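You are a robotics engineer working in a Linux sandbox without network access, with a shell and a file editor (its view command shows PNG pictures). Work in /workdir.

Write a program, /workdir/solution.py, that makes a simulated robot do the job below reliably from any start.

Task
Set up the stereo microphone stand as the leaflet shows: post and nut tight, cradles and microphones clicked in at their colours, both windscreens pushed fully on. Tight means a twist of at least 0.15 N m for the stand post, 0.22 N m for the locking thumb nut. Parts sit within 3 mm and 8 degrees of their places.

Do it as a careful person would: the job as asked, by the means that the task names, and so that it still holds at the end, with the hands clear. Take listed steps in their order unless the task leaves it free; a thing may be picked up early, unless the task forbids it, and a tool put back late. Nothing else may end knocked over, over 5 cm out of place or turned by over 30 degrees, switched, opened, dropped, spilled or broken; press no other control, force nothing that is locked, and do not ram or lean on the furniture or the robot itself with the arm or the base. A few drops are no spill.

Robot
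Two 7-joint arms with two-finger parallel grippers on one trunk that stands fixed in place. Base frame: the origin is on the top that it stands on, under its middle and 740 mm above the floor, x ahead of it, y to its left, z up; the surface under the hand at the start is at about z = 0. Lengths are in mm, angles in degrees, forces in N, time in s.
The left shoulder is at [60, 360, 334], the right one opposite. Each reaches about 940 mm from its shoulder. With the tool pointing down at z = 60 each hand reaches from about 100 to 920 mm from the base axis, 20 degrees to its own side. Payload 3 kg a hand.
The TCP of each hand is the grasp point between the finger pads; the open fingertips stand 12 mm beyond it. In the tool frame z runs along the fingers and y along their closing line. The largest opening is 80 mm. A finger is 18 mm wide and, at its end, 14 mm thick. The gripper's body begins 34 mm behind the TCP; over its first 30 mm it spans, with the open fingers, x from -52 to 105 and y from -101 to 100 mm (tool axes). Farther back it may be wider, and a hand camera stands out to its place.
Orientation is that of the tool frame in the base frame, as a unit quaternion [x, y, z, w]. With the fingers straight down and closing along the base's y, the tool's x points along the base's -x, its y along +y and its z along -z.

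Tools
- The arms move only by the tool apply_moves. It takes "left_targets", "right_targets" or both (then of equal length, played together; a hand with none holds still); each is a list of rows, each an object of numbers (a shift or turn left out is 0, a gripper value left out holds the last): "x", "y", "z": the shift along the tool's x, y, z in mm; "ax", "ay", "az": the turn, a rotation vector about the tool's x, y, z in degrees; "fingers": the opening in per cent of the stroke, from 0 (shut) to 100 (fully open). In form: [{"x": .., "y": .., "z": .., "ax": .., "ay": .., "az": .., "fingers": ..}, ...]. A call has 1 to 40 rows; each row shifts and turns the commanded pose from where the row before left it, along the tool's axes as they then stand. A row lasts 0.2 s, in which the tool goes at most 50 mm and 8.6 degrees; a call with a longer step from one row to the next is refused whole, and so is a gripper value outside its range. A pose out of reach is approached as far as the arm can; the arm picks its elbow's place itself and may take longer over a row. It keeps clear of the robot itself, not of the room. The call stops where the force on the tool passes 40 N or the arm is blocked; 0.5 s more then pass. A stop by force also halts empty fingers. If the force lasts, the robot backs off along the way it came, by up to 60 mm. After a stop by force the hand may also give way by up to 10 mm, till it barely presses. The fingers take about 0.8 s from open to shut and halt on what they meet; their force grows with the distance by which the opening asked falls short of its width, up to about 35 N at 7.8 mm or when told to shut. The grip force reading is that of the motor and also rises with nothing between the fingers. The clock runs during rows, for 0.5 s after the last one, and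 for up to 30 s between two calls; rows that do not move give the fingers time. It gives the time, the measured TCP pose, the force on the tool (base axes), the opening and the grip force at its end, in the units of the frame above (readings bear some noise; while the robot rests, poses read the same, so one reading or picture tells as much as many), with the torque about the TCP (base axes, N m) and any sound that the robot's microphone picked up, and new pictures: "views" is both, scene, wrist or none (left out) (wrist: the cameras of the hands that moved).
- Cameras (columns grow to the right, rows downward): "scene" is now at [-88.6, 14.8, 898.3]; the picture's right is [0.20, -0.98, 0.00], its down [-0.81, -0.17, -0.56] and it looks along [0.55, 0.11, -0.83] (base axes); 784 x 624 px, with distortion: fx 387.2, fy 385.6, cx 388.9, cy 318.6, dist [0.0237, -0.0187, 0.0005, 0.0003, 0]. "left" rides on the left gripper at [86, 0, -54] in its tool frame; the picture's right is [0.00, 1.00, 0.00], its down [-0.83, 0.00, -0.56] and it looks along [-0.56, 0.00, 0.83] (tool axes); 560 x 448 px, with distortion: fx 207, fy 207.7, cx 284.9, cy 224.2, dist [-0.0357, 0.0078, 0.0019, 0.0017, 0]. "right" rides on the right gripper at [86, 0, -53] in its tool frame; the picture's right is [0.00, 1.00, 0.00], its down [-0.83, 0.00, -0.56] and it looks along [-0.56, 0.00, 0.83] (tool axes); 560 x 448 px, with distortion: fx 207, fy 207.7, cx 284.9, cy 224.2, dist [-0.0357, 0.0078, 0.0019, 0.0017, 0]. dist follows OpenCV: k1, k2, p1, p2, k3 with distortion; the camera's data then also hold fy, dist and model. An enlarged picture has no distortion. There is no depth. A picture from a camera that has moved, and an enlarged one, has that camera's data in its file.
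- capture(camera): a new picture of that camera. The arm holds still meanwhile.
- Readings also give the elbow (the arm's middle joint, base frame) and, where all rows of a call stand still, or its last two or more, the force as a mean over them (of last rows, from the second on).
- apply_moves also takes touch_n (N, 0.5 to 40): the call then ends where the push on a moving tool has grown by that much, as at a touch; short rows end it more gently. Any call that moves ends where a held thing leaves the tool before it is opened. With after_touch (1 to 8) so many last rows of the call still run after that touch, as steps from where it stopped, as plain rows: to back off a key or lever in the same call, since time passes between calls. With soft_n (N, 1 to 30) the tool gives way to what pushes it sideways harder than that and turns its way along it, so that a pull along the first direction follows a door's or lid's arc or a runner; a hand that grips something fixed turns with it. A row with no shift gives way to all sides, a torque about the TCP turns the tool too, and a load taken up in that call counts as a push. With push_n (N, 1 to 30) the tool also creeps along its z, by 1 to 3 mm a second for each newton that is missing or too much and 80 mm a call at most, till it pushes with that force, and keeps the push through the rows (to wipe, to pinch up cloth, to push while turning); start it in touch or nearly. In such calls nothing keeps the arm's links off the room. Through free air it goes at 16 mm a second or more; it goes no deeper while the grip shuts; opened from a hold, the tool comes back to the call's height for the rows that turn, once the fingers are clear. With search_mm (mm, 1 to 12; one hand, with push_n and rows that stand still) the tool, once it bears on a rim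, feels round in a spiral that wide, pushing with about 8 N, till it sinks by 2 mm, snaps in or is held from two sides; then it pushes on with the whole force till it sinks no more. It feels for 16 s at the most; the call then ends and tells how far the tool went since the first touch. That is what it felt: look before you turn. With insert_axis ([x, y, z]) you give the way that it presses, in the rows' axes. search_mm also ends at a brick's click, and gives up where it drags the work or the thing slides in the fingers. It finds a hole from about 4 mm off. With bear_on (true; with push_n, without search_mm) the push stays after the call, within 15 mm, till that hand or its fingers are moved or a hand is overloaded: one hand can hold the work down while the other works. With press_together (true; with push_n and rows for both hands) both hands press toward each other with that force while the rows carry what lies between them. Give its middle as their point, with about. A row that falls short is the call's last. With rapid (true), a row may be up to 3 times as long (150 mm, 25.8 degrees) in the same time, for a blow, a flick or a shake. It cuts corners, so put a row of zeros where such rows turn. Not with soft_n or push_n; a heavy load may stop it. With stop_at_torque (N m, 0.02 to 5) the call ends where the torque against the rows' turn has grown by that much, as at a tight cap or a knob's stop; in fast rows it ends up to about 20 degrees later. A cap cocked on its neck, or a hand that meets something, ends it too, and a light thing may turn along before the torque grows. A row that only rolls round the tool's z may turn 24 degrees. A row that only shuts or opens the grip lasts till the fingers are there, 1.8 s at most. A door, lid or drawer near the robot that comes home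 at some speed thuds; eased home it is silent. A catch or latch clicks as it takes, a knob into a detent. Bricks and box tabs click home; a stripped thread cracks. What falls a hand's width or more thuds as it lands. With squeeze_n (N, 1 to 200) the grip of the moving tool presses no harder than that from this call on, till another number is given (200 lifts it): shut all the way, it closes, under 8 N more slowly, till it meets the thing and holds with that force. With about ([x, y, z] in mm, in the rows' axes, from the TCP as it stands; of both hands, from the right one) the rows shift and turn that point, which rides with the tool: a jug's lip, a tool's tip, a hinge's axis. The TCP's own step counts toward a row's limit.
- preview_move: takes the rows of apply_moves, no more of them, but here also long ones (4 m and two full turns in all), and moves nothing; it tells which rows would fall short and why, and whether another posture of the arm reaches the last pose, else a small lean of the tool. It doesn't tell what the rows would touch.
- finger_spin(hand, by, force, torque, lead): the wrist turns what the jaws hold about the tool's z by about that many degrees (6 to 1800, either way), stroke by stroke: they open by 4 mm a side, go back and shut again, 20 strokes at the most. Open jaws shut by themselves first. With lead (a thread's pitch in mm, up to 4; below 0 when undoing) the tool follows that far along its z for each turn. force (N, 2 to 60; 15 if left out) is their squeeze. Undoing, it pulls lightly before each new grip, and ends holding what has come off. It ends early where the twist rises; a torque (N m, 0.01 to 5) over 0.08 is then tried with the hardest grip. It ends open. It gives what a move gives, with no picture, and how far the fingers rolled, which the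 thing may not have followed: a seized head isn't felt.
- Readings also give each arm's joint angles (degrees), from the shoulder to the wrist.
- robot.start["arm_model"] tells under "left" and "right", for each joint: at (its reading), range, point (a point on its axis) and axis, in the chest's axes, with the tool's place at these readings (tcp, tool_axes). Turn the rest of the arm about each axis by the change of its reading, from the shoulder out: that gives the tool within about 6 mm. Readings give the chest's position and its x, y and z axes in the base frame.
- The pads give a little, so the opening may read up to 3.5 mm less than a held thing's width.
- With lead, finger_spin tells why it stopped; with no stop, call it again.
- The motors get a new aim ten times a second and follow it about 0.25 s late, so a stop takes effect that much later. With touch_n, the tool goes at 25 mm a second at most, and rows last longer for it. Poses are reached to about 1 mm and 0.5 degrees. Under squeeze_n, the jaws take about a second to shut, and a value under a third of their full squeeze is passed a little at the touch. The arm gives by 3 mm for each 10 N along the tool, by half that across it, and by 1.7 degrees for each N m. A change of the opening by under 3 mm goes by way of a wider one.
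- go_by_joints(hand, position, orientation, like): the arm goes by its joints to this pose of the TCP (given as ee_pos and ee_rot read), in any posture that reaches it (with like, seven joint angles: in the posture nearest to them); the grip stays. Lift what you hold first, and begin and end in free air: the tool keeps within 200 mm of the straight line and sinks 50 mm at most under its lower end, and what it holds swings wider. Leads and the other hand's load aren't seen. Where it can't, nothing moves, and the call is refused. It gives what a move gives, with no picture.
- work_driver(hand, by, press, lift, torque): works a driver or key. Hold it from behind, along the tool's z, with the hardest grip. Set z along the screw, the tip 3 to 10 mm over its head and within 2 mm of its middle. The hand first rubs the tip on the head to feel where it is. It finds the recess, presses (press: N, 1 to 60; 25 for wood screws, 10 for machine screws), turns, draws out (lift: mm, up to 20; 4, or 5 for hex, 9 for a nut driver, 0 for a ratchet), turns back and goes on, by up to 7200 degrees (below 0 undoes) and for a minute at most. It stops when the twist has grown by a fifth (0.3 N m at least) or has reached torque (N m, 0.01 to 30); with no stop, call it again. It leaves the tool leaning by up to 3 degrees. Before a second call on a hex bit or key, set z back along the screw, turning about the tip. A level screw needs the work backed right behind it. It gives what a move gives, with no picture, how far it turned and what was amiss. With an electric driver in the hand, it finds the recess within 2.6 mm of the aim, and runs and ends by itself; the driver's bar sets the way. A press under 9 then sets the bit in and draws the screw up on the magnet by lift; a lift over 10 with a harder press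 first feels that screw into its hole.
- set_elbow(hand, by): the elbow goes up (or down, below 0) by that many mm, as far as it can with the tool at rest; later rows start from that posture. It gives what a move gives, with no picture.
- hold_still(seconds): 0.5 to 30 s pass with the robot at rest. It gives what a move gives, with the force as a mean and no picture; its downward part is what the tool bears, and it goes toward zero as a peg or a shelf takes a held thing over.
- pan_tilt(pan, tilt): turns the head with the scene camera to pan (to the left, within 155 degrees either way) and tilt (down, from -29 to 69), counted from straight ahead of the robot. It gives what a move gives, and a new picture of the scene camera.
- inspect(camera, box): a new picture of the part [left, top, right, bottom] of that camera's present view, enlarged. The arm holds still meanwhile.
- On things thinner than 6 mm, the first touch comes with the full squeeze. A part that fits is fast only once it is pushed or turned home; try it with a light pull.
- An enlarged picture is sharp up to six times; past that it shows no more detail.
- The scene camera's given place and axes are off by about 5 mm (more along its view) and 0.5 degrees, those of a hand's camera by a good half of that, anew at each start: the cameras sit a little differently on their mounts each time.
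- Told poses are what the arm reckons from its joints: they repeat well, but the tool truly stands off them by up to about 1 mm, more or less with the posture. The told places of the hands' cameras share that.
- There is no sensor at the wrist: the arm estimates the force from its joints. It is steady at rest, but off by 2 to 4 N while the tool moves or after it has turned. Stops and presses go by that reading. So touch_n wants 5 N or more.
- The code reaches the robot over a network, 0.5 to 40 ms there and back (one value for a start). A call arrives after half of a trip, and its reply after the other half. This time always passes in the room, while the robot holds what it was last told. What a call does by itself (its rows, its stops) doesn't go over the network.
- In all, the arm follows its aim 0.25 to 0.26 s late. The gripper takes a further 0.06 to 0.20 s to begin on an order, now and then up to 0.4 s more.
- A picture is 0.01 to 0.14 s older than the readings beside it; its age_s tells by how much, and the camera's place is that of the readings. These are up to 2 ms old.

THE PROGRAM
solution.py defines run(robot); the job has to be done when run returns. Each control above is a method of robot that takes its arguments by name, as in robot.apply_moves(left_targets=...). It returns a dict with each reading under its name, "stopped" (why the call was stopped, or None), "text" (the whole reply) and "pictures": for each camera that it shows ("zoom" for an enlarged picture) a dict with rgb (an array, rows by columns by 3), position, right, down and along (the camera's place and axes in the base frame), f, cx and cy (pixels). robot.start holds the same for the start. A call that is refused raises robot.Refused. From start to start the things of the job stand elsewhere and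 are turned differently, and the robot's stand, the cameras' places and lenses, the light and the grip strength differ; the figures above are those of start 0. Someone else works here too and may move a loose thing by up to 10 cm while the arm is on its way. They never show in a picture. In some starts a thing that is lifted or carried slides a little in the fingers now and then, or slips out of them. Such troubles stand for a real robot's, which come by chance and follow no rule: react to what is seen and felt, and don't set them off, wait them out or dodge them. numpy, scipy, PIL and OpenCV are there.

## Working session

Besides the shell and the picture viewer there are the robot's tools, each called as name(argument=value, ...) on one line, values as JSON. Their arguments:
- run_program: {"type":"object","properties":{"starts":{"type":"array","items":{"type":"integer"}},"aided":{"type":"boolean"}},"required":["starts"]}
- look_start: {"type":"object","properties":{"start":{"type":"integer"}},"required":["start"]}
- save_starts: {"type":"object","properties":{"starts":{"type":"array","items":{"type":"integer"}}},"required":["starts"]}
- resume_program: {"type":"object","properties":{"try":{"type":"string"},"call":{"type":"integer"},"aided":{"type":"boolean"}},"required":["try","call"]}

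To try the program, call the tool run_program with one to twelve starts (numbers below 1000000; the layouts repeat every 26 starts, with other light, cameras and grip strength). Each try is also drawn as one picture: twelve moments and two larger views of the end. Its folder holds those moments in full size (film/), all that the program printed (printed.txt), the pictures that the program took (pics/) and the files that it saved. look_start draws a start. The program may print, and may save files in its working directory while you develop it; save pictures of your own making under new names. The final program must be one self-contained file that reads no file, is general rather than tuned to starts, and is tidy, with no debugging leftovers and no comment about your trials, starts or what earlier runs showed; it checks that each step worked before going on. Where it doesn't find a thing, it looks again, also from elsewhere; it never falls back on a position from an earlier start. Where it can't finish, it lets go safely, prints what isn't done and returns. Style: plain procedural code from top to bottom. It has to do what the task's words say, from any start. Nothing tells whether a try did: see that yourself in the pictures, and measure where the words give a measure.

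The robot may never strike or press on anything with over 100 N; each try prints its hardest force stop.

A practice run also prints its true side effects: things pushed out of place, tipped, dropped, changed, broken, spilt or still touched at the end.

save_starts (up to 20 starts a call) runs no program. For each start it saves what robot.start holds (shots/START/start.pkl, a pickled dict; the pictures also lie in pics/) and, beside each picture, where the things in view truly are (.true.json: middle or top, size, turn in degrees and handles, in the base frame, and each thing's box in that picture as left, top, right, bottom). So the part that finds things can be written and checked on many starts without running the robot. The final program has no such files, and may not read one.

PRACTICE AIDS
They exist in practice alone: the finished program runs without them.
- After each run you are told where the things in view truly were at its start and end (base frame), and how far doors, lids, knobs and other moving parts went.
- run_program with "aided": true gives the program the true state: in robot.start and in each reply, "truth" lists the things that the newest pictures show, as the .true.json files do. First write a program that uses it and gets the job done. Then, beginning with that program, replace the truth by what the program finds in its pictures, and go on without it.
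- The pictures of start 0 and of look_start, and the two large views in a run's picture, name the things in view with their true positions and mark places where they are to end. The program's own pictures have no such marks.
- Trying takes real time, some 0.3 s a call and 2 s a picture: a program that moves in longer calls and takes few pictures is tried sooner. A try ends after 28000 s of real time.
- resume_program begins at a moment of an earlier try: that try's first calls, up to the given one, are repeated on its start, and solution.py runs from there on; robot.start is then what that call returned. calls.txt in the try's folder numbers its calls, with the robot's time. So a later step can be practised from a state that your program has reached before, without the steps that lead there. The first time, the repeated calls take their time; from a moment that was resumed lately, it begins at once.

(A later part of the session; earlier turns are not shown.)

```bash
cd /workdir; cat src/00_head.py src/10_geometry.py src/20_shapes.py src/25_parts.py
```

```text
"""Sets up the stereo microphone stand in the leaflet's order.

Lengths are in mm, angles in degrees, and a frame is a 4 x 4 matrix. Parts are found by
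their colours and measured by fitting their edges to enlarged pictures.
"""
import re
from itertools import product
from types import SimpleNamespace

import cv2
import numpy as np
from numpy.linalg import inv, norm
from scipy.spatial import ConvexHull
from scipy.spatial.transform import Rotation as Rot

UP = np.array([0.0, 0.0, 1.0])
SIDEWAYS, OVER = (1, 0, 0), (0.001, 0, -1)
SIDE = {'left': 1, 'right': -1}
OTHER = {'left': 'right', 'right': 'left'}
STROKE = 80.0
BOARD_TOP = 9.0
SURE = 0.55
IN_PLACE = 2.5


class Setback(Exception):
    """A step did not work out and may be tried again."""


# ---------------------------------------------------------------- geometry

def frame(p=(0, 0, 0), R=None):
    T = np.eye(4)
    T[:3, 3] = p
    if R is not None:
        T[:3, :3] = R
    return T


def turn(axis, degrees):
    return frame(R=Rot.from_euler(axis, degrees, degrees=True).as_matrix())


def twist(v):
    """Frame from a shift (mm) and a rotation vector (degrees)."""
    return frame(v[:3], cv2.Rodrigues(np.radians(np.asarray(v[3:], float)))[0])


def untwist(T):
    return np.r_[T[:3, 3], Rot.from_matrix(T[:3, :3]).as_rotvec(degrees=True)]


def carry(T, P):
    return np.asarray(P, float) @ T[:3, :3].T + T[:3, 3]


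def raised(T, dz):
    return frame((0, 0, dz)) @ T


def unit(v):
    v = np.asarray(v, float)
    return v / (norm(v, axis=-1, keepdims=True) + 1e-12)


def wrap(a, period=360.0):
    return (a + period / 2) % period - period / 2


def bearing(v):
    return float(np.degrees(np.arctan2(v[1], v[0])))


def angle(a, b):
    return float(np.degrees(np.arccos(np.clip(unit(a) @ unit(b), -1, 1))))


def swing(a, b):
    """The least rotation that takes direction a to direction b."""
    return twist(np.r_[0, 0, 0, unit(np.cross(a, b)) * angle(a, b)])


def project(view, P, C=None):
    """Pixels of base frame points; C overrides the camera's frame."""
    C = view['C'] if C is None else C
    q = (np.asarray(P, float) - C[:3, 3]) @ C[:3, :3]
    depth = np.maximum(q[..., 2], 1.0)
    x, y = q[..., 0] / depth, q[..., 1] / depth
    if view['dist'] is not None:
        k1, k2, p1, p2, k3 = view['dist']
        r2 = np.minimum(x * x + y * y, 3.2)
        g = 1 + r2 * (k1 + r2 * (k2 + r2 * k3))
        x, y = (x * g + 2 * p1 * x * y + p2 * (r2 + 2 * x * x),
                y * g + 2 * p2 * x * y + p1 * (r2 + 2 * y * y))
    return np.stack([view['cx'] + view['f'] * x, view['cy'] + view['fy'] * y], -1)


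def sight(view, pixels, z):
    """Where the lines of sight through these pixels meet the level z."""
    K = np.array([[view['f'], 0, view['cx']], [0, view['fy'], view['cy']], [0, 0, 1]])
    n = cv2.undistortPoints(np.asarray(pixels, float).reshape(-1, 1, 2), K, view['dist'])[:, 0]
    d = np.c_[n, np.ones(len(n))] @ view['C'][:3, :3].T
    eye = view['C'][:3, 3]
    return eye + d * ((z - eye[2]) / np.minimum(d[:, 2:], -1e-3))


# ------------------------------------------------------------------ shapes
# A shape lists edge points with their directions, round flanks (whose outline depends on
# the view), convex solids, points spread over these solids, and coloured patches of skin.

def new_shape(**facts):
    return dict(points=np.zeros((0, 3)), along=np.zeros((0, 3)), cloud=np.zeros((0, 3)),
                flanks=[], solids=[], skin=[], **facts)


def add_edge(shape, points, along):
    shape['points'] = np.vstack([shape['points'], points])
    shape['along'] = np.vstack([shape['along'], np.broadcast_to(along, np.shape(points))])


def add_line(shape, a, b, n):
    a, b = np.array(a, float), np.array(b, float)
    add_edge(shape, a + np.linspace(0.1, 0.9, n)[:, None] * (b - a), unit(b - a))


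def add_rectangle(shape, x, y, z, n):
    for s in (-1, 1):
        add_line(shape, (s * x, -y, z), (s * x, y, z), n)
        add_line(shape, (-x, s * y, z), (x, s * y, z), n)


def circle(r, z, n):
    a = (np.arange(n) + 0.5) * 2 * np.pi / n
    return np.c_[r * np.cos(a), r * np.sin(a), np.full(n, float(z))]


def circles(n, *profile):
    return np.vstack([circle(r, z, n) for r, z in profile])


def add_circles(shape, n, *profile):
    for r, z in profile:
        add_edge(shape, circle(r, z, n), np.cross(UP, circle(1, 0, n)))


def lattice(xs, ys, zs):
    return np.stack(np.meshgrid(xs, ys, zs, indexing='ij'), -1).reshape(-1, 3).astype(float)


def spread(reach, step):
    return np.arange(-int(reach / step), int(reach / step) + 1) * step


def add_solid(shape, corners):
    hull = ConvexHull(corners)
    shape['solids'].append(np.unique(hull.equations.round(5), axis=0))
    mix = np.array([(i, j, 24 - i - j) for i in range(25) for j in range(25 - i)]) / 24
    points = np.vstack([corners, (mix @ corners[hull.simplices]).reshape(-1, 3)])
    first = np.unique((points / 4).round() @ (1, 1e3, 1e6), return_index=True)[1]
    shape['cloud'] = np.vstack([shape['cloud'], points[first]])


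def add_cylinder(shape, r, z0, z1, n):
    shape['flanks'].append((r, z0, z1, n))
    add_solid(shape, circles(20, (r, z0), (r, z1)))


def add_box(shape, xs, ys, zs, spacing):
    corners = lattice(xs, ys, zs)
    add_solid(shape, corners)
    for i, bit in product(range(8), (1, 2, 4)):
        if not i & bit:
            a, b = corners[i], corners[i | bit]
            add_line(shape, a, b, int(norm(b - a) / spacing) + 2)


def middle(shape, T):
    return carry(T, UP * (shape['cloud'][:, 2].min() + shape['cloud'][:, 2].max()) / 2)


def hidden(solids, P, eye, grow=-0.12):
    """Which points have one of the solids between them and the eye."""
    out = np.zeros(len(P), bool)
    for faces in solids:
        room = grow - faces[:, 3] - P @ faces[:, :3].T
        rate = (eye - P) @ faces[:, :3].T
        t = room / np.where(np.abs(rate) < 1e-9, 1e-9, rate)
        enter = np.where(rate < 0, t, 0).max(1)
        leave = np.where(rate >= 0, t, 1).min(1)
        out |= np.maximum(enter, 0) < np.minimum(leave, 1)
    return out


def inside(view, pixels, margin=4):
    rows, cols = view['rgb'].shape[:2]
    return ((pixels > margin) & (pixels < (cols - 1 - margin, rows - 1 - margin))).all(-1)


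def visible(view, shape, T, P, C):
    """Which of the shape's points are in the picture and behind nothing that is known."""
    placed = carry(T, P)
    seen = inside(view, project(view, placed, C))
    seen[seen] = ~hidden(shape['solids'], P[seen], carry(inv(T), C[:3, 3]))
    for screen, back in view['screens']:
        if screen is not shape:
            seen[seen] = ~hidden(screen['solids'], carry(back, placed[seen]),
                                 carry(back, C[:3, 3]), 0.3)
    return seen


def edges_seen(view, shape, T, C):
    """Edge points and directions, in the shape's frame, that the view shows."""
    eye = carry(inv(T), C[:3, 3])
    P, D = [shape['points']], [shape['along']]
    for r, z0, z1, n in shape['flanks']:
        if norm(eye[:2]) > 1.5 * r:
            for side in (-1, 1):
                a = np.arctan2(eye[1], eye[0]) + side * np.arccos(r / norm(eye[:2]))
                z = z0 + np.linspace(0.1, 0.9, n) * (z1 - z0)
                P.append(lattice(r * np.cos(a), r * np.sin(a), z))
                D.append(np.tile(UP, (n, 1)))
    P, D = np.vstack(P), np.vstack(D)
    keep = visible(view, shape, T, P, C) & (np.abs((unit(P - eye) * D).sum(1)) < 0.97)
    return P[keep], D[keep]


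# --------------------------------------------------------------- the parts
# Each has its own axis along z. It looks the same after a turn by `period` about that
# axis, and `ups` are its directions that can point up when it lies loose, likeliest first.
# A grip is a cost, the width between the fingers and the tool's frame in the part's frame.

def grips(across, z, pitches, cost=0.0, spin=0):
    return [(cost, across, frame(UP * z) @ turn('z', spin) @ turn('y', 180 + pitch))
            for pitch in pitches]


def righting_grips(across, upper, waist, lower, spin=0):
    """Grips for a fallen part: to stand it up, to turn it as it lies, and to get it off its head."""
    return (grips(across, upper, [-38], 2, spin) + grips(across, waist, (-90, 90), 2, spin)
            + grips(across, lower, [-128], 2, spin))


def add_telltale(shape, waist, r):
    """Mark the circle on its lower end that tells a part from itself turned over at its waist."""
    shape['over'] = frame(2 * waist * UP) @ turn('x', 180)
    shape['telltale'] = new_shape()
    add_circles(shape['telltale'], 48, (r, 0))


def foot_shape():
    s = new_shape(period=0, ups=[UP])
    add_circles(s, 48, (4, 42), (5, 30.6), (13, 30), (13, 24), (69.8, 9.8), (69.8, 2))
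    add_solid(s, circles(20, (4, 42), (4, 38)))
    add_cylinder(s, 5, 30.6, 40.5, 10)
    add_cylinder(s, 13, 24, 30, 6)
    add_solid(s, circles(32, (69.8, 0), (69.8, 10), (13, 24)))
    s['skin'] = [('dark', circles(12, (62, 12.5), (35, 19)))]
    return s


def post_shape():
    s = new_shape(period=0, ups=[UP, SIDEWAYS])
    add_circles(s, 48, (4, 114), (11.9, 89.6), (11.9, 0.3))
    add_solid(s, circles(20, (4, 114), (4, 110)))
    add_cylinder(s, 5, 90, 111.8, 16)
    add_cylinder(s, 11.95, 0, 89.6, 40)
    s['skin'] = [('metal', circles(8, (2, 114), (8.5, 90), (12, 60), (12, 30)))]
    s['grips'] = grips(23.5, 84, [0]) + grips(23.5, 78, [40], 2) + righting_grips(23.5, 79, 50, 9)
    return s


def ring_shape():
    s = new_shape(period=0, ups=[UP, SIDEWAYS])
    add_circles(s, 48, (16, 9), (16, 0), (5.4, 9), (5.4, 0))
    add_cylinder(s, 16, 0, 9, 6)
    s['skin'] = [('blue', circles(12, (9, 9), (13, 9), (16, 4.5), (11, 0)))]
    s['grips'] = (grips(32, 13.2, [0]) + grips(32, 15, (-30, -15, 15, 30, 45), 2)
                  + righting_grips(32, 12, 4.5, -4))
    return s


def bar_shape():
    s = new_shape(period=360, ups=[UP])
    add_box(s, (-100, 100), (-14, 14), (0, 8), 3)
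    add_circles(s, 32, (5.7, 8))
    for end in (-1, 1):
        add_box(s, (end * 70.15, end * 79.85), (-4.85, 4.85), (8, 20), 1.5)
        for x in (40, 56):
            add_line(s, (end * x, -14, 8), (end * x, 14, 8), 12)
    s['skin'] = [('red', lattice((45, 51), (-8, 0, 8), 8)),
                 ('white', lattice((-45, -51), (-8, 0, 8), 8))]
    s['grips'] = grips(28, 13.5, [0]) + grips(28, 13.5, [0], spin=180)
    return s


def nut_shape():
    s = new_shape(period=0, ups=[UP, SIDEWAYS, OVER])
    add_circles(s, 48, (16, 16), (16, 5), (5.3, 16))
    add_cylinder(s, 16, 5, 16, 6)
    add_solid(s, circles(20, (10, 0), (10, 5)))
    add_telltale(s, 10.5, 10)
    s['skin'] = [('metal', circles(12, (9, 16), (13, 16), (16, 10.5), (13, 5)))]
    s['grips'] = (grips(31.5, 15, [0]) + grips(31.5, 17, (-30, 30, 45), 4)
                  + righting_grips(31.5, 15, 10.5, 0.5))
    return s


def cradle_shape(colour):
    s = new_shape(period=180, ups=[UP, SIDEWAYS, (0, 1, 0), OVER])
    add_box(s, (-10.9, 10.9), (-10.9, 10.9), (0, 14.2), 3)
    add_solid(s, lattice((-13.5, 13.5), (-16, 16), (14.2, 22.2)))
    add_rectangle(s, 13.5, 16, 14.2, 10)
    for side in (-1, 1):
        add_solid(s, lattice((side * 12, side * 13.5), (-16, 16), (22.2, 38)))
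        add_line(s, (side * 13.5, -16, 38), (side * 13.5, 16, 38), 14)
        add_line(s, (-5, side * 16, 22.2), (5, side * 16, 22.2), 6)
        for y in (-16, 16):
            add_line(s, (side * 13.5, y, 14.2), (side * 13.5, y, 38), 10)
    s['skin'] = [(colour, np.vstack([lattice((-13.5, 13.5), (-11, 0, 11), (19, 33)),
                                     lattice((-7, 7), (-11, 0, 11), (14.2, 22.3)),
                                     lattice((-8, 0, 8), (-16, 16), 18)]))]
    s['grips'] = (grips(27, 28, spread(45, 15), spin=90) + righting_grips(27, 28, 24, 22, spin=90)
                  + grips(32, 23, (0, 40), 4) + righting_grips(32, 21, 18, 15))
    return s


def microphone_shape(colour):
    s = new_shape(period=0, ups=[SIDEWAYS])
    add_circles(s, 40, *[(10, z) for z in (-60, -52, -30, 45.5, 64)])
    add_cylinder(s, 10, -60, 64, 60)
    s['skin'] = [(colour, circles(12, (10, -46), (10, -36))),
                 ('grey', circles(12, (10, 51), (10, 58)))]
    s['grips'] = [(cost, across, G @ frame((0, 0, -3)))
                  for z in (-52, -47, -40, -34, -29, -14, 0, 14, 29, 34, 40, 47, 52)
                  for cost, across, G in grips(20, z, (-105, -90, -75, 75, 90, 105), abs(z) / 8)]
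    return s


def windscreen_shape():
    s = new_shape(period=0, ups=[SIDEWAYS, UP, OVER])
    add_circles(s, 48, (17.9, 0), (12.3, 0), (16.9, 43.8))
    add_cylinder(s, 17.9, 0, 38, 24)
    add_solid(s, circles(20, (18, 38), (16.9, 43.8), (8, 48)))
    add_telltale(s, 22, 12.3)
    s['skin'] = [('dark', circles(12, (15, 0), (18, 6), (18, 21), (18, 36), (7, 48)))]
    s['grips'] = [(cost, across, G @ frame((0, 0, -5)))
                  for cost, across, G in grips(36, 26, (-128, -90, 52, 75, 90, 130))]
    return s


def caddy_shape():
    s = new_shape(period=360, ups=[UP])
    add_rectangle(s, 129.5, 99.5, 5, 60)
    for x, y in product((25, 85), (-4, -64)):
        add_box(s, (x - 5, x + 5), (y - 13.5, y + 13.5), (5, 12), 5)
        for wall in (y - 12.5, y + 12.5):
            add_solid(s, lattice((x - 5, x + 5), (wall - 1.5, wall + 1.5), (12, 19)))
    add_solid(s, circles(12, (5, 5), (5, 17)) + (-90, 60, 0))
    s['skin'] = [('wood', lattice((-122, 122), (-92, -30, 30, 92), 5))]
    return s


SHAPES = {'foot': foot_shape(), 'post': post_shape(), 'ring': ring_shape(), 'bar': bar_shape(),
          'nut': nut_shape(), 'red cradle': cradle_shape('red'),
          'white cradle': cradle_shape('white'), 'red microphone': microphone_shape('red'),
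          'white microphone': microphone_shape('white'), 'first windscreen': windscreen_shape(),
          'second windscreen': windscreen_shape(), 'caddy': caddy_shape()}

# For each part: what it sits on, its frame there, and how far it slides on to get there.
IN_CRADLE = frame((0, -0.7, 32.5), [[0, -1, 0], [0, 0, -1], [1, 0, 0]])
SEATS = {'post': ('foot', frame(UP * 30), 12), 'ring': ('post', frame(UP * 90), 24),
         'bar': ('post', frame(UP * 99), 15), 'nut': ('post', frame(UP * 107), 7),
         'red cradle': ('bar', frame((75, 0, 9)), 11),
         'white cradle': ('bar', frame((-75, 0, 9)), 11),
         'red microphone': ('red cradle', IN_CRADLE, 13),
         'white microphone': ('white cradle', IN_CRADLE, 13),
         'first windscreen': ('red microphone', frame(UP * 32), 32),
         'second windscreen': ('white microphone', frame(UP * 32), 32)}

# How far each part of the stand is likely to be shifted and turned from where it is expected.
FREEDOM = {'foot': (3, 3, 0.3, 0, 0, 0), 'post': (3, 3, 2, 0, 0, 0), 'ring': (2, 2, 2, 0, 0, 0),
           'bar': (3, 3, 1, 0.1, 0.1, 3), 'nut': (3, 3, 2, 0, 0, 0),
           'cradle': (3, 3, 1, 0.2, 0.2, 3), 'microphone': (3, 3, 1, 0.9, 0.9, 3),
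           'windscreen': (5, 5, 1, 0.9, 0.9, 2)}

# For each thread: the twist that counts as tight (N m), and its length. The pitch is common.
THREADS = {'post': (0.15, 4.8), 'nut': (0.22, 6.2)}
PITCH = 1.5


def fingers_shape(opening):
    """The fingers' edges in the tool's frame."""
    s = new_shape()
    for side in (-1, 1):
        for a, b, n in (((-8.8, 0.5, -5.6), (-8.8, 7.5, -5.6), 10),
                        ((8.8, 0.5, -5.6), (8.8, 7.5, -5.6), 10),
                        ((-8.8, 8.49, -5.6), (8.8, 8.49, -5.6), 16),
                        ((8.8, 9.45, -6), (8.8, 9.45, 8), 16),
                        ((8.8, 14.31, -6), (8.8, 14.31, 8), 16),
                        ((-8.8, -0.08, -5.6), (-4.5, -0.08, -5.6), 6),
                        ((-9, 11.33, -10), (-10.2, 17.87, -20), 14),
                        ((9, 10.56, -10), (10.2, 15.94, -20), 14),
                        ((9, 18.31, -10), (10.2, 23.41, -20), 14)):
            add_line(s, *(np.array([a, b]) + (0, opening / 2, 0)) * (1, side, 1), n)
    return s


def finger_boxes(opening):
    """The room that the fingers need as they come in, as pairs of corners in the tool's frame."""
    boxes = np.array([((-9, 0, -37), (9, 14.5, 12)), ((-9.5, 8, -37), (9.5, 20, -8)),
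                      ((-10, 9, -37), (10, 22.5, -13)),
                      ((-11, 10, -37), (11, 27.5, -18))]) + (0, opening / 2, 0)
    return np.sort(np.vstack([boxes, boxes * (1, -1, 1)]), axis=1)


# The same for the gripper's body, its back, its camera and the wrist.
HAND_BOXES = np.array([((-22, -102, -200), (22, 102, -34)), ((-32, -102, -200), (32, 102, -60)),
                       ((-53, -20, -150), (0, 20, -48)), ((0, -25, -150), (108, 25, -50)),
                       ((-48, -48, -280), (48, 48, -105))], float)


def shape_of(boxes):
    return dict(solids=[np.c_[np.vstack([-np.eye(3), np.eye(3)]), np.r_[low, -high]]
                        for low, high in boxes])
```

```bash
cd /workdir; cat src/30_fitting.py src/40_finding.py src/50_arms.py src/55_cameras.py
```

```text
# ------------------------------------------------- fitting shapes to pictures

def sample(image, pixels):
    u = pixels.reshape(pixels.shape[0], -1, 2).astype(np.float32)
    out = cv2.remap(image, u, None, cv2.INTER_LINEAR, borderMode=cv2.BORDER_REPLICATE)
    return out.reshape(pixels.shape[:-1] + (-1,))


def smoothed(view, sigma):
    """The picture blurred, with dark tones stretched."""
    key = ('smooth', sigma)
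    if key not in view:
        view[key] = cv2.GaussianBlur(np.sqrt(view['rgb'].astype(np.float32) + 4), (0, 0), sigma)
    return view[key]


def edge_field(view, sigma):
    """Each pixel's edge direction, as a doubled angle of length 0 to 1."""
    key = ('field', sigma)
    if key not in view:
        image = smoothed(view, sigma)
        gx = cv2.Sobel(image, cv2.CV_32F, 1, 0, scale=sigma / 8)
        gy = cv2.Sobel(image, cv2.CV_32F, 0, 1, scale=sigma / 8)
        xx, yy, xy = (gx * gx).sum(2), (gy * gy).sum(2), (gx * gy).sum(2)
        size = xx + yy + 1e-9
        strength = np.sqrt(size) / (np.sqrt(size) + 0.5)
        view[key] = np.dstack([xx - yy, 2 * xy]) * (strength / size)[..., None]
    return view[key]


def pixels_per_mm(view, point):
    return view['f'] / max((point - view['C'][:3, 3]) @ view['C'][:3, 2], 20.0)


def edge_scores(view, shape, T, shifts, step, most=140):
    """How well the picture's edges suit the shape at T, for each shift of it."""
    P, D = edges_seen(view, shape, T, view['C'])
    if len(P) < 12:
        return np.zeros(len(shifts))
    pick = np.linspace(0, len(P) - 1, min(len(P), most)).astype(int)
    P, D = carry(T, P[pick]), D[pick] @ T[:3, :3].T
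    t = unit(project(view, P + 0.1 * D) - project(view, P))
    want = np.c_[t[:, 1] ** 2 - t[:, 0] ** 2, -2 * t[:, 0] * t[:, 1]]
    sigma = max(0.5 * step * pixels_per_mm(view, P.mean(0)), 1.0)
    field = edge_field(view, float(1.4 ** round(np.log(sigma) / np.log(1.4))))
    scores = []
    for i in range(0, len(shifts), 2000):
        pixels = project(view, P + shifts[i:i + 2000, None])
        scores.append(((sample(field, pixels) * want).sum(2) * inside(view, pixels, 0)).mean(1))
    return np.concatenate(scores)


def find_edges(view, shape, T, C, reach):
    """Look across each edge of the shape, within reach mm, for the picture's edge."""
    P, D = edges_seen(view, shape, T, C)
    if len(P) < 6:
        return None
    u = project(view, carry(T, P), C)
    t = unit(project(view, carry(T, P + 0.1 * D), C) - u)
    n = t[:, ::-1] * (1, -1)
    scale = pixels_per_mm(view, carry(T, P).mean(0))
    half = int(np.ceil(2 * max(reach * scale, 2.0)))
    d = np.arange(-half - 2, half + 3) / 2
    across = u[:, None] + d[:, None] * n[:, None]
    image = smoothed(view, 0.9)
    tone = sum(sample(image, across + k * t[:, None]) for k in (-1.5, 0, 1.5)) / 3
    slope = norm(tone[:, 2:] - tone[:, :-2], axis=2)
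    mid, d = slope[:, 1:-1], d[2:-2]
    peak = (mid >= slope[:, :-2]) & (mid >= slope[:, 2:])
    k = (peak * mid / (mid + 0.6) * np.exp(-0.7 * (2 * d / half) ** 2)).argmax(1)
    i = np.arange(len(P))
    a, b, c = slope[i, k], slope[i, k + 1], slope[i, k + 2]
    off = d[k] + np.clip(0.25 * (c - a) / np.maximum(2 * b - a - c, 1e-6), -0.5, 0.5)
    weight = peak[i, k] * b ** 2 / (b ** 2 + 0.15 ** 2)
    return dict(P=P, at=u + off[:, None] * n, n=n, weight=weight, scale=scale)


def adjust(scene, give, reaches):
    """Robust least squares on edges.

    scene(x) lists (view, shape, shape frame, camera frame) for the unknowns x, and
    give is their expected size. Returns x and each entry's share of edges met."""
    give = np.asarray(give, float)
    free = np.flatnonzero(give)
    x = np.zeros(len(give))

    def misses(x, marks):
        return [((project(view, carry(T, m['P']), C) - m['at']) * m['n']).sum(1) / m['scale']
                if m else np.zeros(0) for (view, _, T, C), m in zip(scene(x), marks)]

    for reach in reaches:
        marks = [find_edges(*entry, reach) for entry in scene(x)]
        if not any(marks):
            return x, np.zeros(len(marks))
        weight = np.concatenate([m['weight'] for m in marks if m])
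        pixel = np.concatenate([np.full(len(m['P']), 1 / m['scale']) for m in marks if m])
        miss = np.concatenate(misses(x, marks))
        J = np.stack([(np.concatenate(misses(x + 0.01 * e, marks)) - miss) / 0.01
                      for e in np.eye(len(x))[free]], 1)
        step = np.zeros(len(free))
        for width in (0.8, 0.5, 0.3, 0.3):
            tolerance = np.maximum(width * reach, 0.6 * pixel)
            w = weight / (1 + ((miss + J @ step) / tolerance) ** 2) ** 2 / (0.15 + pixel) ** 2
            step = np.linalg.solve(J.T @ (J * w[:, None]) + np.diag(give[free] ** -2.0),
                                   -J.T @ (w * miss) - x[free] / give[free] ** 2)
        x[free] += step
    met = [(m['weight'] * (np.abs(e) < 0.15 + 0.8 / m['scale'])).mean() if m else 0.0
           for m, e in zip(marks, misses(x, marks))]
    return x, np.array(met)


def refit(views, shape, T, give, reaches, axes=None):
    """Fit T to the views, letting it shift and turn by about `give` in the frame `axes`."""
    axes = frame(middle(shape, T)) if axes is None else axes
    local = inv(axes) @ T
    x, met = adjust(lambda x: [(v, shape, axes @ twist(x) @ local, v['C']) for v in views],
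                    give, reaches)
    return axes @ twist(x) @ local, met.min()


# ------------------------------------------------- finding parts in pictures

def board_tone(view, spots):
    """The green of the board as this camera shows it, from spots that mostly lie on it."""
    pixels = project(view, spots)
    tones = sample(smoothed(view, 1.4), pixels[inside(view, pixels)][None])[0] ** 2
    greenness = tones[:, 1] / tones[:, 0]
    return np.median(tones[greenness >= np.percentile(greenness, 65)], axis=0)


def colour_map(view, colour):
    """How much each pixel has this colour, from 0 to 1."""
    if colour not in view:
        tone = smoothed(view, 1.4) ** 2 / view['board tone'] * np.float32([0.86, 1, 0.93])
        r, g, b = np.moveaxis(np.log(tone), 2, 0)
        not_green = 3 * (r - g + 0.105)
        margins = {'red': [r - g - 0.42, r - b - 0.42],
                   'blue': [b - r - 0.5],
                   'white': [g + 0.2, not_green, 0.25 - np.abs(r - b)],
                   'dark': [-0.12 - g, not_green, 0.3 - np.abs(r - b)],
                   'grey': [0.25 - g, not_green, 0.4 - np.abs(r - b)],
                   'metal': [not_green, 0.5 - np.abs(r - b)],
                   'wood': [r - b - 0.3, 0.42 - (r - g)],
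                   'green': [-not_green, g - b + 0.1, g + 0.7]}[colour]
        view[colour] = np.clip(0.5 + np.min(margins, axis=0) / 0.2, 0, 1)
    return view[colour]


def colour_scores(view, shape, T, shifts):
    """How well the picture's colours suit the shape at T, for each shift of it."""
    if view['board tone'] is None:
        return np.ones(len(shifts))
    scores = []
    for colour, P in shape['skin']:
        P = P[visible(view, shape, T, P, view['C'])]
        if len(P):
            pixels = project(view, carry(T, P) + shifts[:, None])
            scores.append(sample(colour_map(view, colour), pixels).mean((1, 2)))
    return np.min(scores, axis=0) if scores else np.zeros(len(shifts))


def match(view, shape, frames, shifts, step):
    """The score and the frame that suit the picture best, of these frames and shifts."""
    best = (0.0, frames[0])
    for T in frames:
        colours = colour_scores(view, shape, T, shifts)
        keep = colours > 0.25
        if keep.any():
            scores = np.sqrt(colours[keep]) * edge_scores(view, shape, T, shifts[keep], step)
            if scores.max() > best[0]:
                best = (scores.max(), frame(shifts[keep][scores.argmax()]) @ T)
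    return best


def yaw_step(shape):
    return np.degrees(5 / np.ptp(shape['cloud'], axis=0).max())


def spun(shape, T, pivot, reach):
    """T turned about the vertical in steps, as far as that changes its looks."""
    if abs(T[2, 2]) > 0.99:
        reach = min(reach, shape['period'] / 2)
    return [frame(pivot) @ turn('z', yaw) @ frame(-pivot) @ T
            for yaw in spread(reach, max(yaw_step(shape), 3.0))]


def share_in_view(view, shape, T):
    return inside(view, project(view, carry(T, shape['points']))).mean()


def share_unscreened(view, shape, T):
    """How much of the shape's edges is behind nothing else that is known."""
    seen, whole = (len(edges_seen(v, shape, T, v['C'])[0]) for v in (view, dict(view, screens=[])))
    return seen / max(whole, 1)


def telltale_score(views, shape, T):
    """How plainly the shape's telltale is there (up to 0.5) or is missing (down to -0.5)."""
    views = [view for view in views if angle(view['C'][:3, 3] - T[:3, 3], T[:3, 2]) > 105]
    if not views:
        return 0.0
    return refit(views, shape['telltale'], T, (1, 1, 1, 0, 0, 0), (1.5, 1, 0.7), T)[1] - 0.5


def polish(views, shape, T):
    """Fit a loose part closely; gives how sure the fit is, from 0 to 1, and the frame."""
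    afar = norm(views[0]['C'][:3, 3] - T[:3, 3]) > 600
    give = (5, 5, 0.2, 0.3, 0.3, 5) if afar else (5, 5, 4, 3, 3, 5)
    T, met = refit(views, shape, T, give, (3, 2, 1.5, 1, 0.7))
    if 'over' in shape:
        over, over_met = refit(views, shape, T @ shape['over'], give, (3, 2, 1.5, 1, 0.7))
        if telltale_score(views, shape, over) > telltale_score(views, shape, T):
            T, met = over, over_met
    colours = max(colour_scores(view, shape, T, np.zeros((1, 3)))[0] for view in views)
    plain = max(share_unscreened(view, shape, T) for view in views)
    return met * min(1.0, 2 * colours) * min(1.0, 0.3 + plain), T


def find_near(view, shape, T, reach):
    """Find a loose part that lies within some mm of T."""
    shifts = lattice(spread(reach, 2), spread(reach, 2), 0)
    _, T = match(view, shape, spun(shape, T, middle(shape, T), reach), shifts, 2)
    return polish([view], shape, T)


def find_anywhere(view, shape, up, spots):
    """The likeliest finds of a part that lies on one of the spots with this direction up."""
    colour, patch = shape['skin'][0]
    rest = swing(up, UP) @ frame(-patch.mean(0))
    spots = spots - UP * carry(rest, shape['cloud'])[:, 2].min()
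    pixels = project(view, spots)
    spots, pixels = spots[inside(view, pixels)], pixels[inside(view, pixels)].astype(int)
    near = cv2.dilate(colour_map(view, colour), np.ones((15, 15), np.uint8))
    spots = spots[near[pixels[:, 1], pixels[:, 0]] > 0.6]
    tiles = (spots[:, :2] // 90) @ (1, 1000)
    finds = []
    for tile in np.unique(tiles):
        group = spots[tiles == tile]
        centre = group.mean(0)
        frames = spun(shape, frame(centre) @ rest, centre, 180)
        finds.append(match(view, shape, frames, group - centre, 3))
    finds.sort(key=lambda find: -find[0])
    frames = [T for score, T in finds if score > 0.1 and share_in_view(view, shape, T) > 0.8]
    return [polish([view], shape, T) for T in frames[:4]]


def find_slab(view, colour, area, reach, half, yaws):
    """The frame, within reach of `area`, at which a rectangle holds the most of this colour."""
    xs, ys, near = spread(reach[0], 4), spread(reach[1], 4), spread(norm(half) + 20, 4)
    spots = lattice(xs, ys, 0)
    pixels = project(view, carry(area, spots)).reshape(len(xs), len(ys), 2)
    shade = sample(colour_map(view, colour), pixels)[..., 0]
    finds = []
    for yaw in yaws:
        beyond = (np.abs(carry(turn('z', -yaw), lattice(near, near, 0))[:, :2]) - half).max(1)
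        stencil = np.float32(2 * (beyond < 0) - (beyond < 12)).reshape(len(near), -1)
        scores = cv2.filter2D(shade, -1, stencil, borderType=cv2.BORDER_CONSTANT)
        finds.append((scores.max(), area @ frame(spots[scores.argmax()]) @ turn('z', yaw)))
    return max(finds, key=lambda find: find[0])[1]


# ------------------------------------------------------------ moving the arms

def call(job, control, **arguments):
    """Use one of the robot's controls, keep its readings, and count the clips by their sounds."""
    try:
        reply = getattr(job.robot, control)(**arguments)
    except job.robot.Refused as refusal:
        raise Setback(f'{control} was refused: {refusal}')
    job.readings.update({k: v for k, v in reply.items() if k.startswith(tuple(SIDE))})
    for line in re.findall(r'heard:.*', reply['text']):
        job.clips += line.count('snap') - line.count('pop')
    return reply


def tool(job, hand):
    return frame(job.readings[hand + '_ee_pos'] + job.offset[hand],
                 Rot.from_quat(job.readings[hand + '_ee_rot']).as_matrix())


def width(job, hand):
    return job.readings[hand + '_gripper_width']


def downward(point, yaw):
    """A tool frame with the fingers straight down."""
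    return frame(point) @ turn('z', yaw) @ turn('y', 180)


def yaw_of(T):
    return bearing(-(swing(T[:3, 2], -UP) @ T)[:3, 0])


def from_shoulder(job, hand, point):
    return np.asarray(point)[:2] - job.robot.start['arm_model'][hand]['point'][0][:2]


def heading(job, hand, point):
    return bearing(from_shoulder(job, hand, point))


def wrist_angle(job, hand, T):
    """About what the last joint reads at this tool frame; its range's middle is -45."""
    return wrap(SIDE[hand] * (yaw_of(T) - heading(job, hand, T[:3, 3])) + 45) - 45


def way(A, B, pace, swivel=0.0):
    """Frames, a row apart, that lead straight from A to B, swivelling about the vertical."""
    rest = untwist(inv(turn('z', swivel) @ A) @ B)[3:]
    shift = B[:3, 3] - A[:3, 3]
    n = int(max(norm(shift) / pace, (abs(swivel) + norm(rest)) / min(8.3, pace))) + 1
    return [frame(A[:3, 3] + t * shift,
                  (turn('z', t * swivel) @ A @ twist(np.r_[0, 0, 0, t * rest]))[:3, :3])
            for t in np.arange(1, n + 1) / n]


def check_move(job, hand, reply):
    """Make sure that a move came to its end, with the held part still in the fingers."""
    lost = hand in job.held and width(job, hand) < 6
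    if lost or reply['stopped']:
        job.aim[hand] = tool(job, hand)
        raise Setback(f'the {job.held.pop(hand)[0]} slipped out of the fingers' if lost
                      else f'the {hand} arm was {reply["stopped"]}')


def play(job, hand, frames, opening=None, rest=0, **options):
    """Lead the commanded pose through these frames, then rest for some rows."""
    steps = [untwist(inv(A) @ B) for A, B in zip([job.aim[hand]] + frames, frames)]
    rows = [dict(zip(('x', 'y', 'z', 'ax', 'ay', 'az'), step.tolist())) for step in steps]
    rows += [{} for _ in range(rest)]
    if opening is not None:
        rows[0]['fingers'] = float(np.clip(100 * opening / STROKE, 0, 100))
    for i in range(0, len(rows), 40):
        reply = call(job, 'apply_moves', **{hand + '_targets': rows[i:i + 40]}, **options)
        check_move(job, hand, reply)
    if frames:
        job.aim[hand] = frames[-1]


def glide(job, hand, T, pace=45.0, swivel=0.0, **options):
    """Go straight to T through free air, and learn what the arm falls short by."""
    play(job, hand, way(job.aim[hand], T, pace, swivel), **options)
    miss = untwist(inv(T) @ tool(job, hand))
    job.aim[hand] = T @ twist(miss * (0.4 if norm(miss) < 1.5 else 1.0))
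    if norm(miss) > 8:
        raise Setback(f'the {hand} arm does not reach {T[:3, 3].round()}')


def settle(job, hand, T):
    """Go to T as exactly as the arm can."""
    for _ in range(5):
        glide(job, hand, T, pace=6.0, rest=1)
        if norm(job.readings[hand + '_contact_force']) > 15:
            job.aim[hand] = tool(job, hand)
            raise Setback(f'the {hand} hand has met something')
        if norm(tool(job, hand)[:3, 3] - T[:3, 3]) < 0.45:
            return


def set_fingers(job, hand, opening):
    play(job, hand, [], opening=opening, rest=3)
    if norm(tool(job, hand)[:3, 3] - job.aim[hand][:3, 3]) > 1.2:
        job.aim[hand] = tool(job, hand)


def feel(job, hand, T):
    """Take a short step to T; gives the force on the tool once it rests."""
    play(job, hand, way(job.aim[hand], T, 1.5), rest=3)
    return np.array(job.readings[hand + '_contact_force'])


def swing_arm(job, hand, T, like):
    """Go to T by the joints, into the posture nearest to these joint angles."""
    reply = call(job, 'go_by_joints', hand=hand, position=(T[:3, 3] - job.offset[hand]).tolist(),
                 orientation=Rot.from_matrix(T[:3, :3]).as_quat().tolist(), like=like)
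    job.aim[hand] = tool(job, hand)
    check_move(job, hand, reply)


def swivel_to(job, hand, T):
    """The turn about the vertical to T that keeps the last joint within its range."""
    A = job.aim[hand]
    roll = wrist_angle(job, hand, T) - job.readings[hand + '_joint angles'][6]
    rough = SIDE[hand] * roll + heading(job, hand, T[:3, 3]) - heading(job, hand, A[:3, 3])
    return rough + wrap(yaw_of(T) - yaw_of(A) - rough)


# ------------------------------------------------------------ taking pictures

def told_view(picture):
    axes = np.array([picture['right'], picture['down'], picture['along']]).T
    return dict(C=frame(picture['position'], Rot.from_matrix(axes).as_matrix()),
                f=picture['f'], fy=picture.get('fy', picture['f']), cx=picture['cx'],
                cy=picture['cy'], dist=picture.get('dist'), rgb=picture['rgb'], screens=[])


def screens(job, camera):
    """What may hide an edge from this camera: the stand, the hands and what they hold."""
    things = [(SHAPES[name], job.place[name]) for name in job.stand]
    for hand in SIDE:
        T = tool(job, hand)
        things.append((shape_of(finger_boxes(width(job, hand))), T))
        if hand != camera:
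            things.append((shape_of(HAND_BOXES), T))
        if hand in job.held:
            name, grip = job.held[hand]
            things.append((SHAPES[name], T @ inv(grip)))
    return [(shape, inv(T)) for shape, T in things]


def zoom(job, camera, points, margin, colours=True):
    """An enlarged picture of these points, with a margin in mm around them."""
    lens = dict(job.lens[camera])
    told = tool(job, camera) @ job.mount[camera] if camera in SIDE else lens['C']
    lens['C'] = told @ job.fix[camera]
    size = np.array(lens['rgb'].shape[1::-1])
    pixels = project(lens, points)
    pad = margin * pixels_per_mm(lens, points.mean(0))
    low, high = np.clip([pixels.min(0) - pad, pixels.max(0) + pad], 0, size)
    half = size * max(((high - low) / size).max(), 1 / 6) / 2
    centre = np.clip((low + high) / 2, half, size - half)
    box = [int(v) for v in np.r_[centre - half, centre + half]]
    view = told_view(call(job, 'inspect', camera=camera, box=box)['pictures']['zoom'])
    view['C'] = frame(job.offset[camera]) @ view['C'] @ job.fix[camera]
    view['board tone'] = job.tone[camera] if colours else None
    view['screens'] = screens(job, camera)
    return view


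def outline(job, name):
    return carry(job.place[name], SHAPES[name]['cloud'])
```

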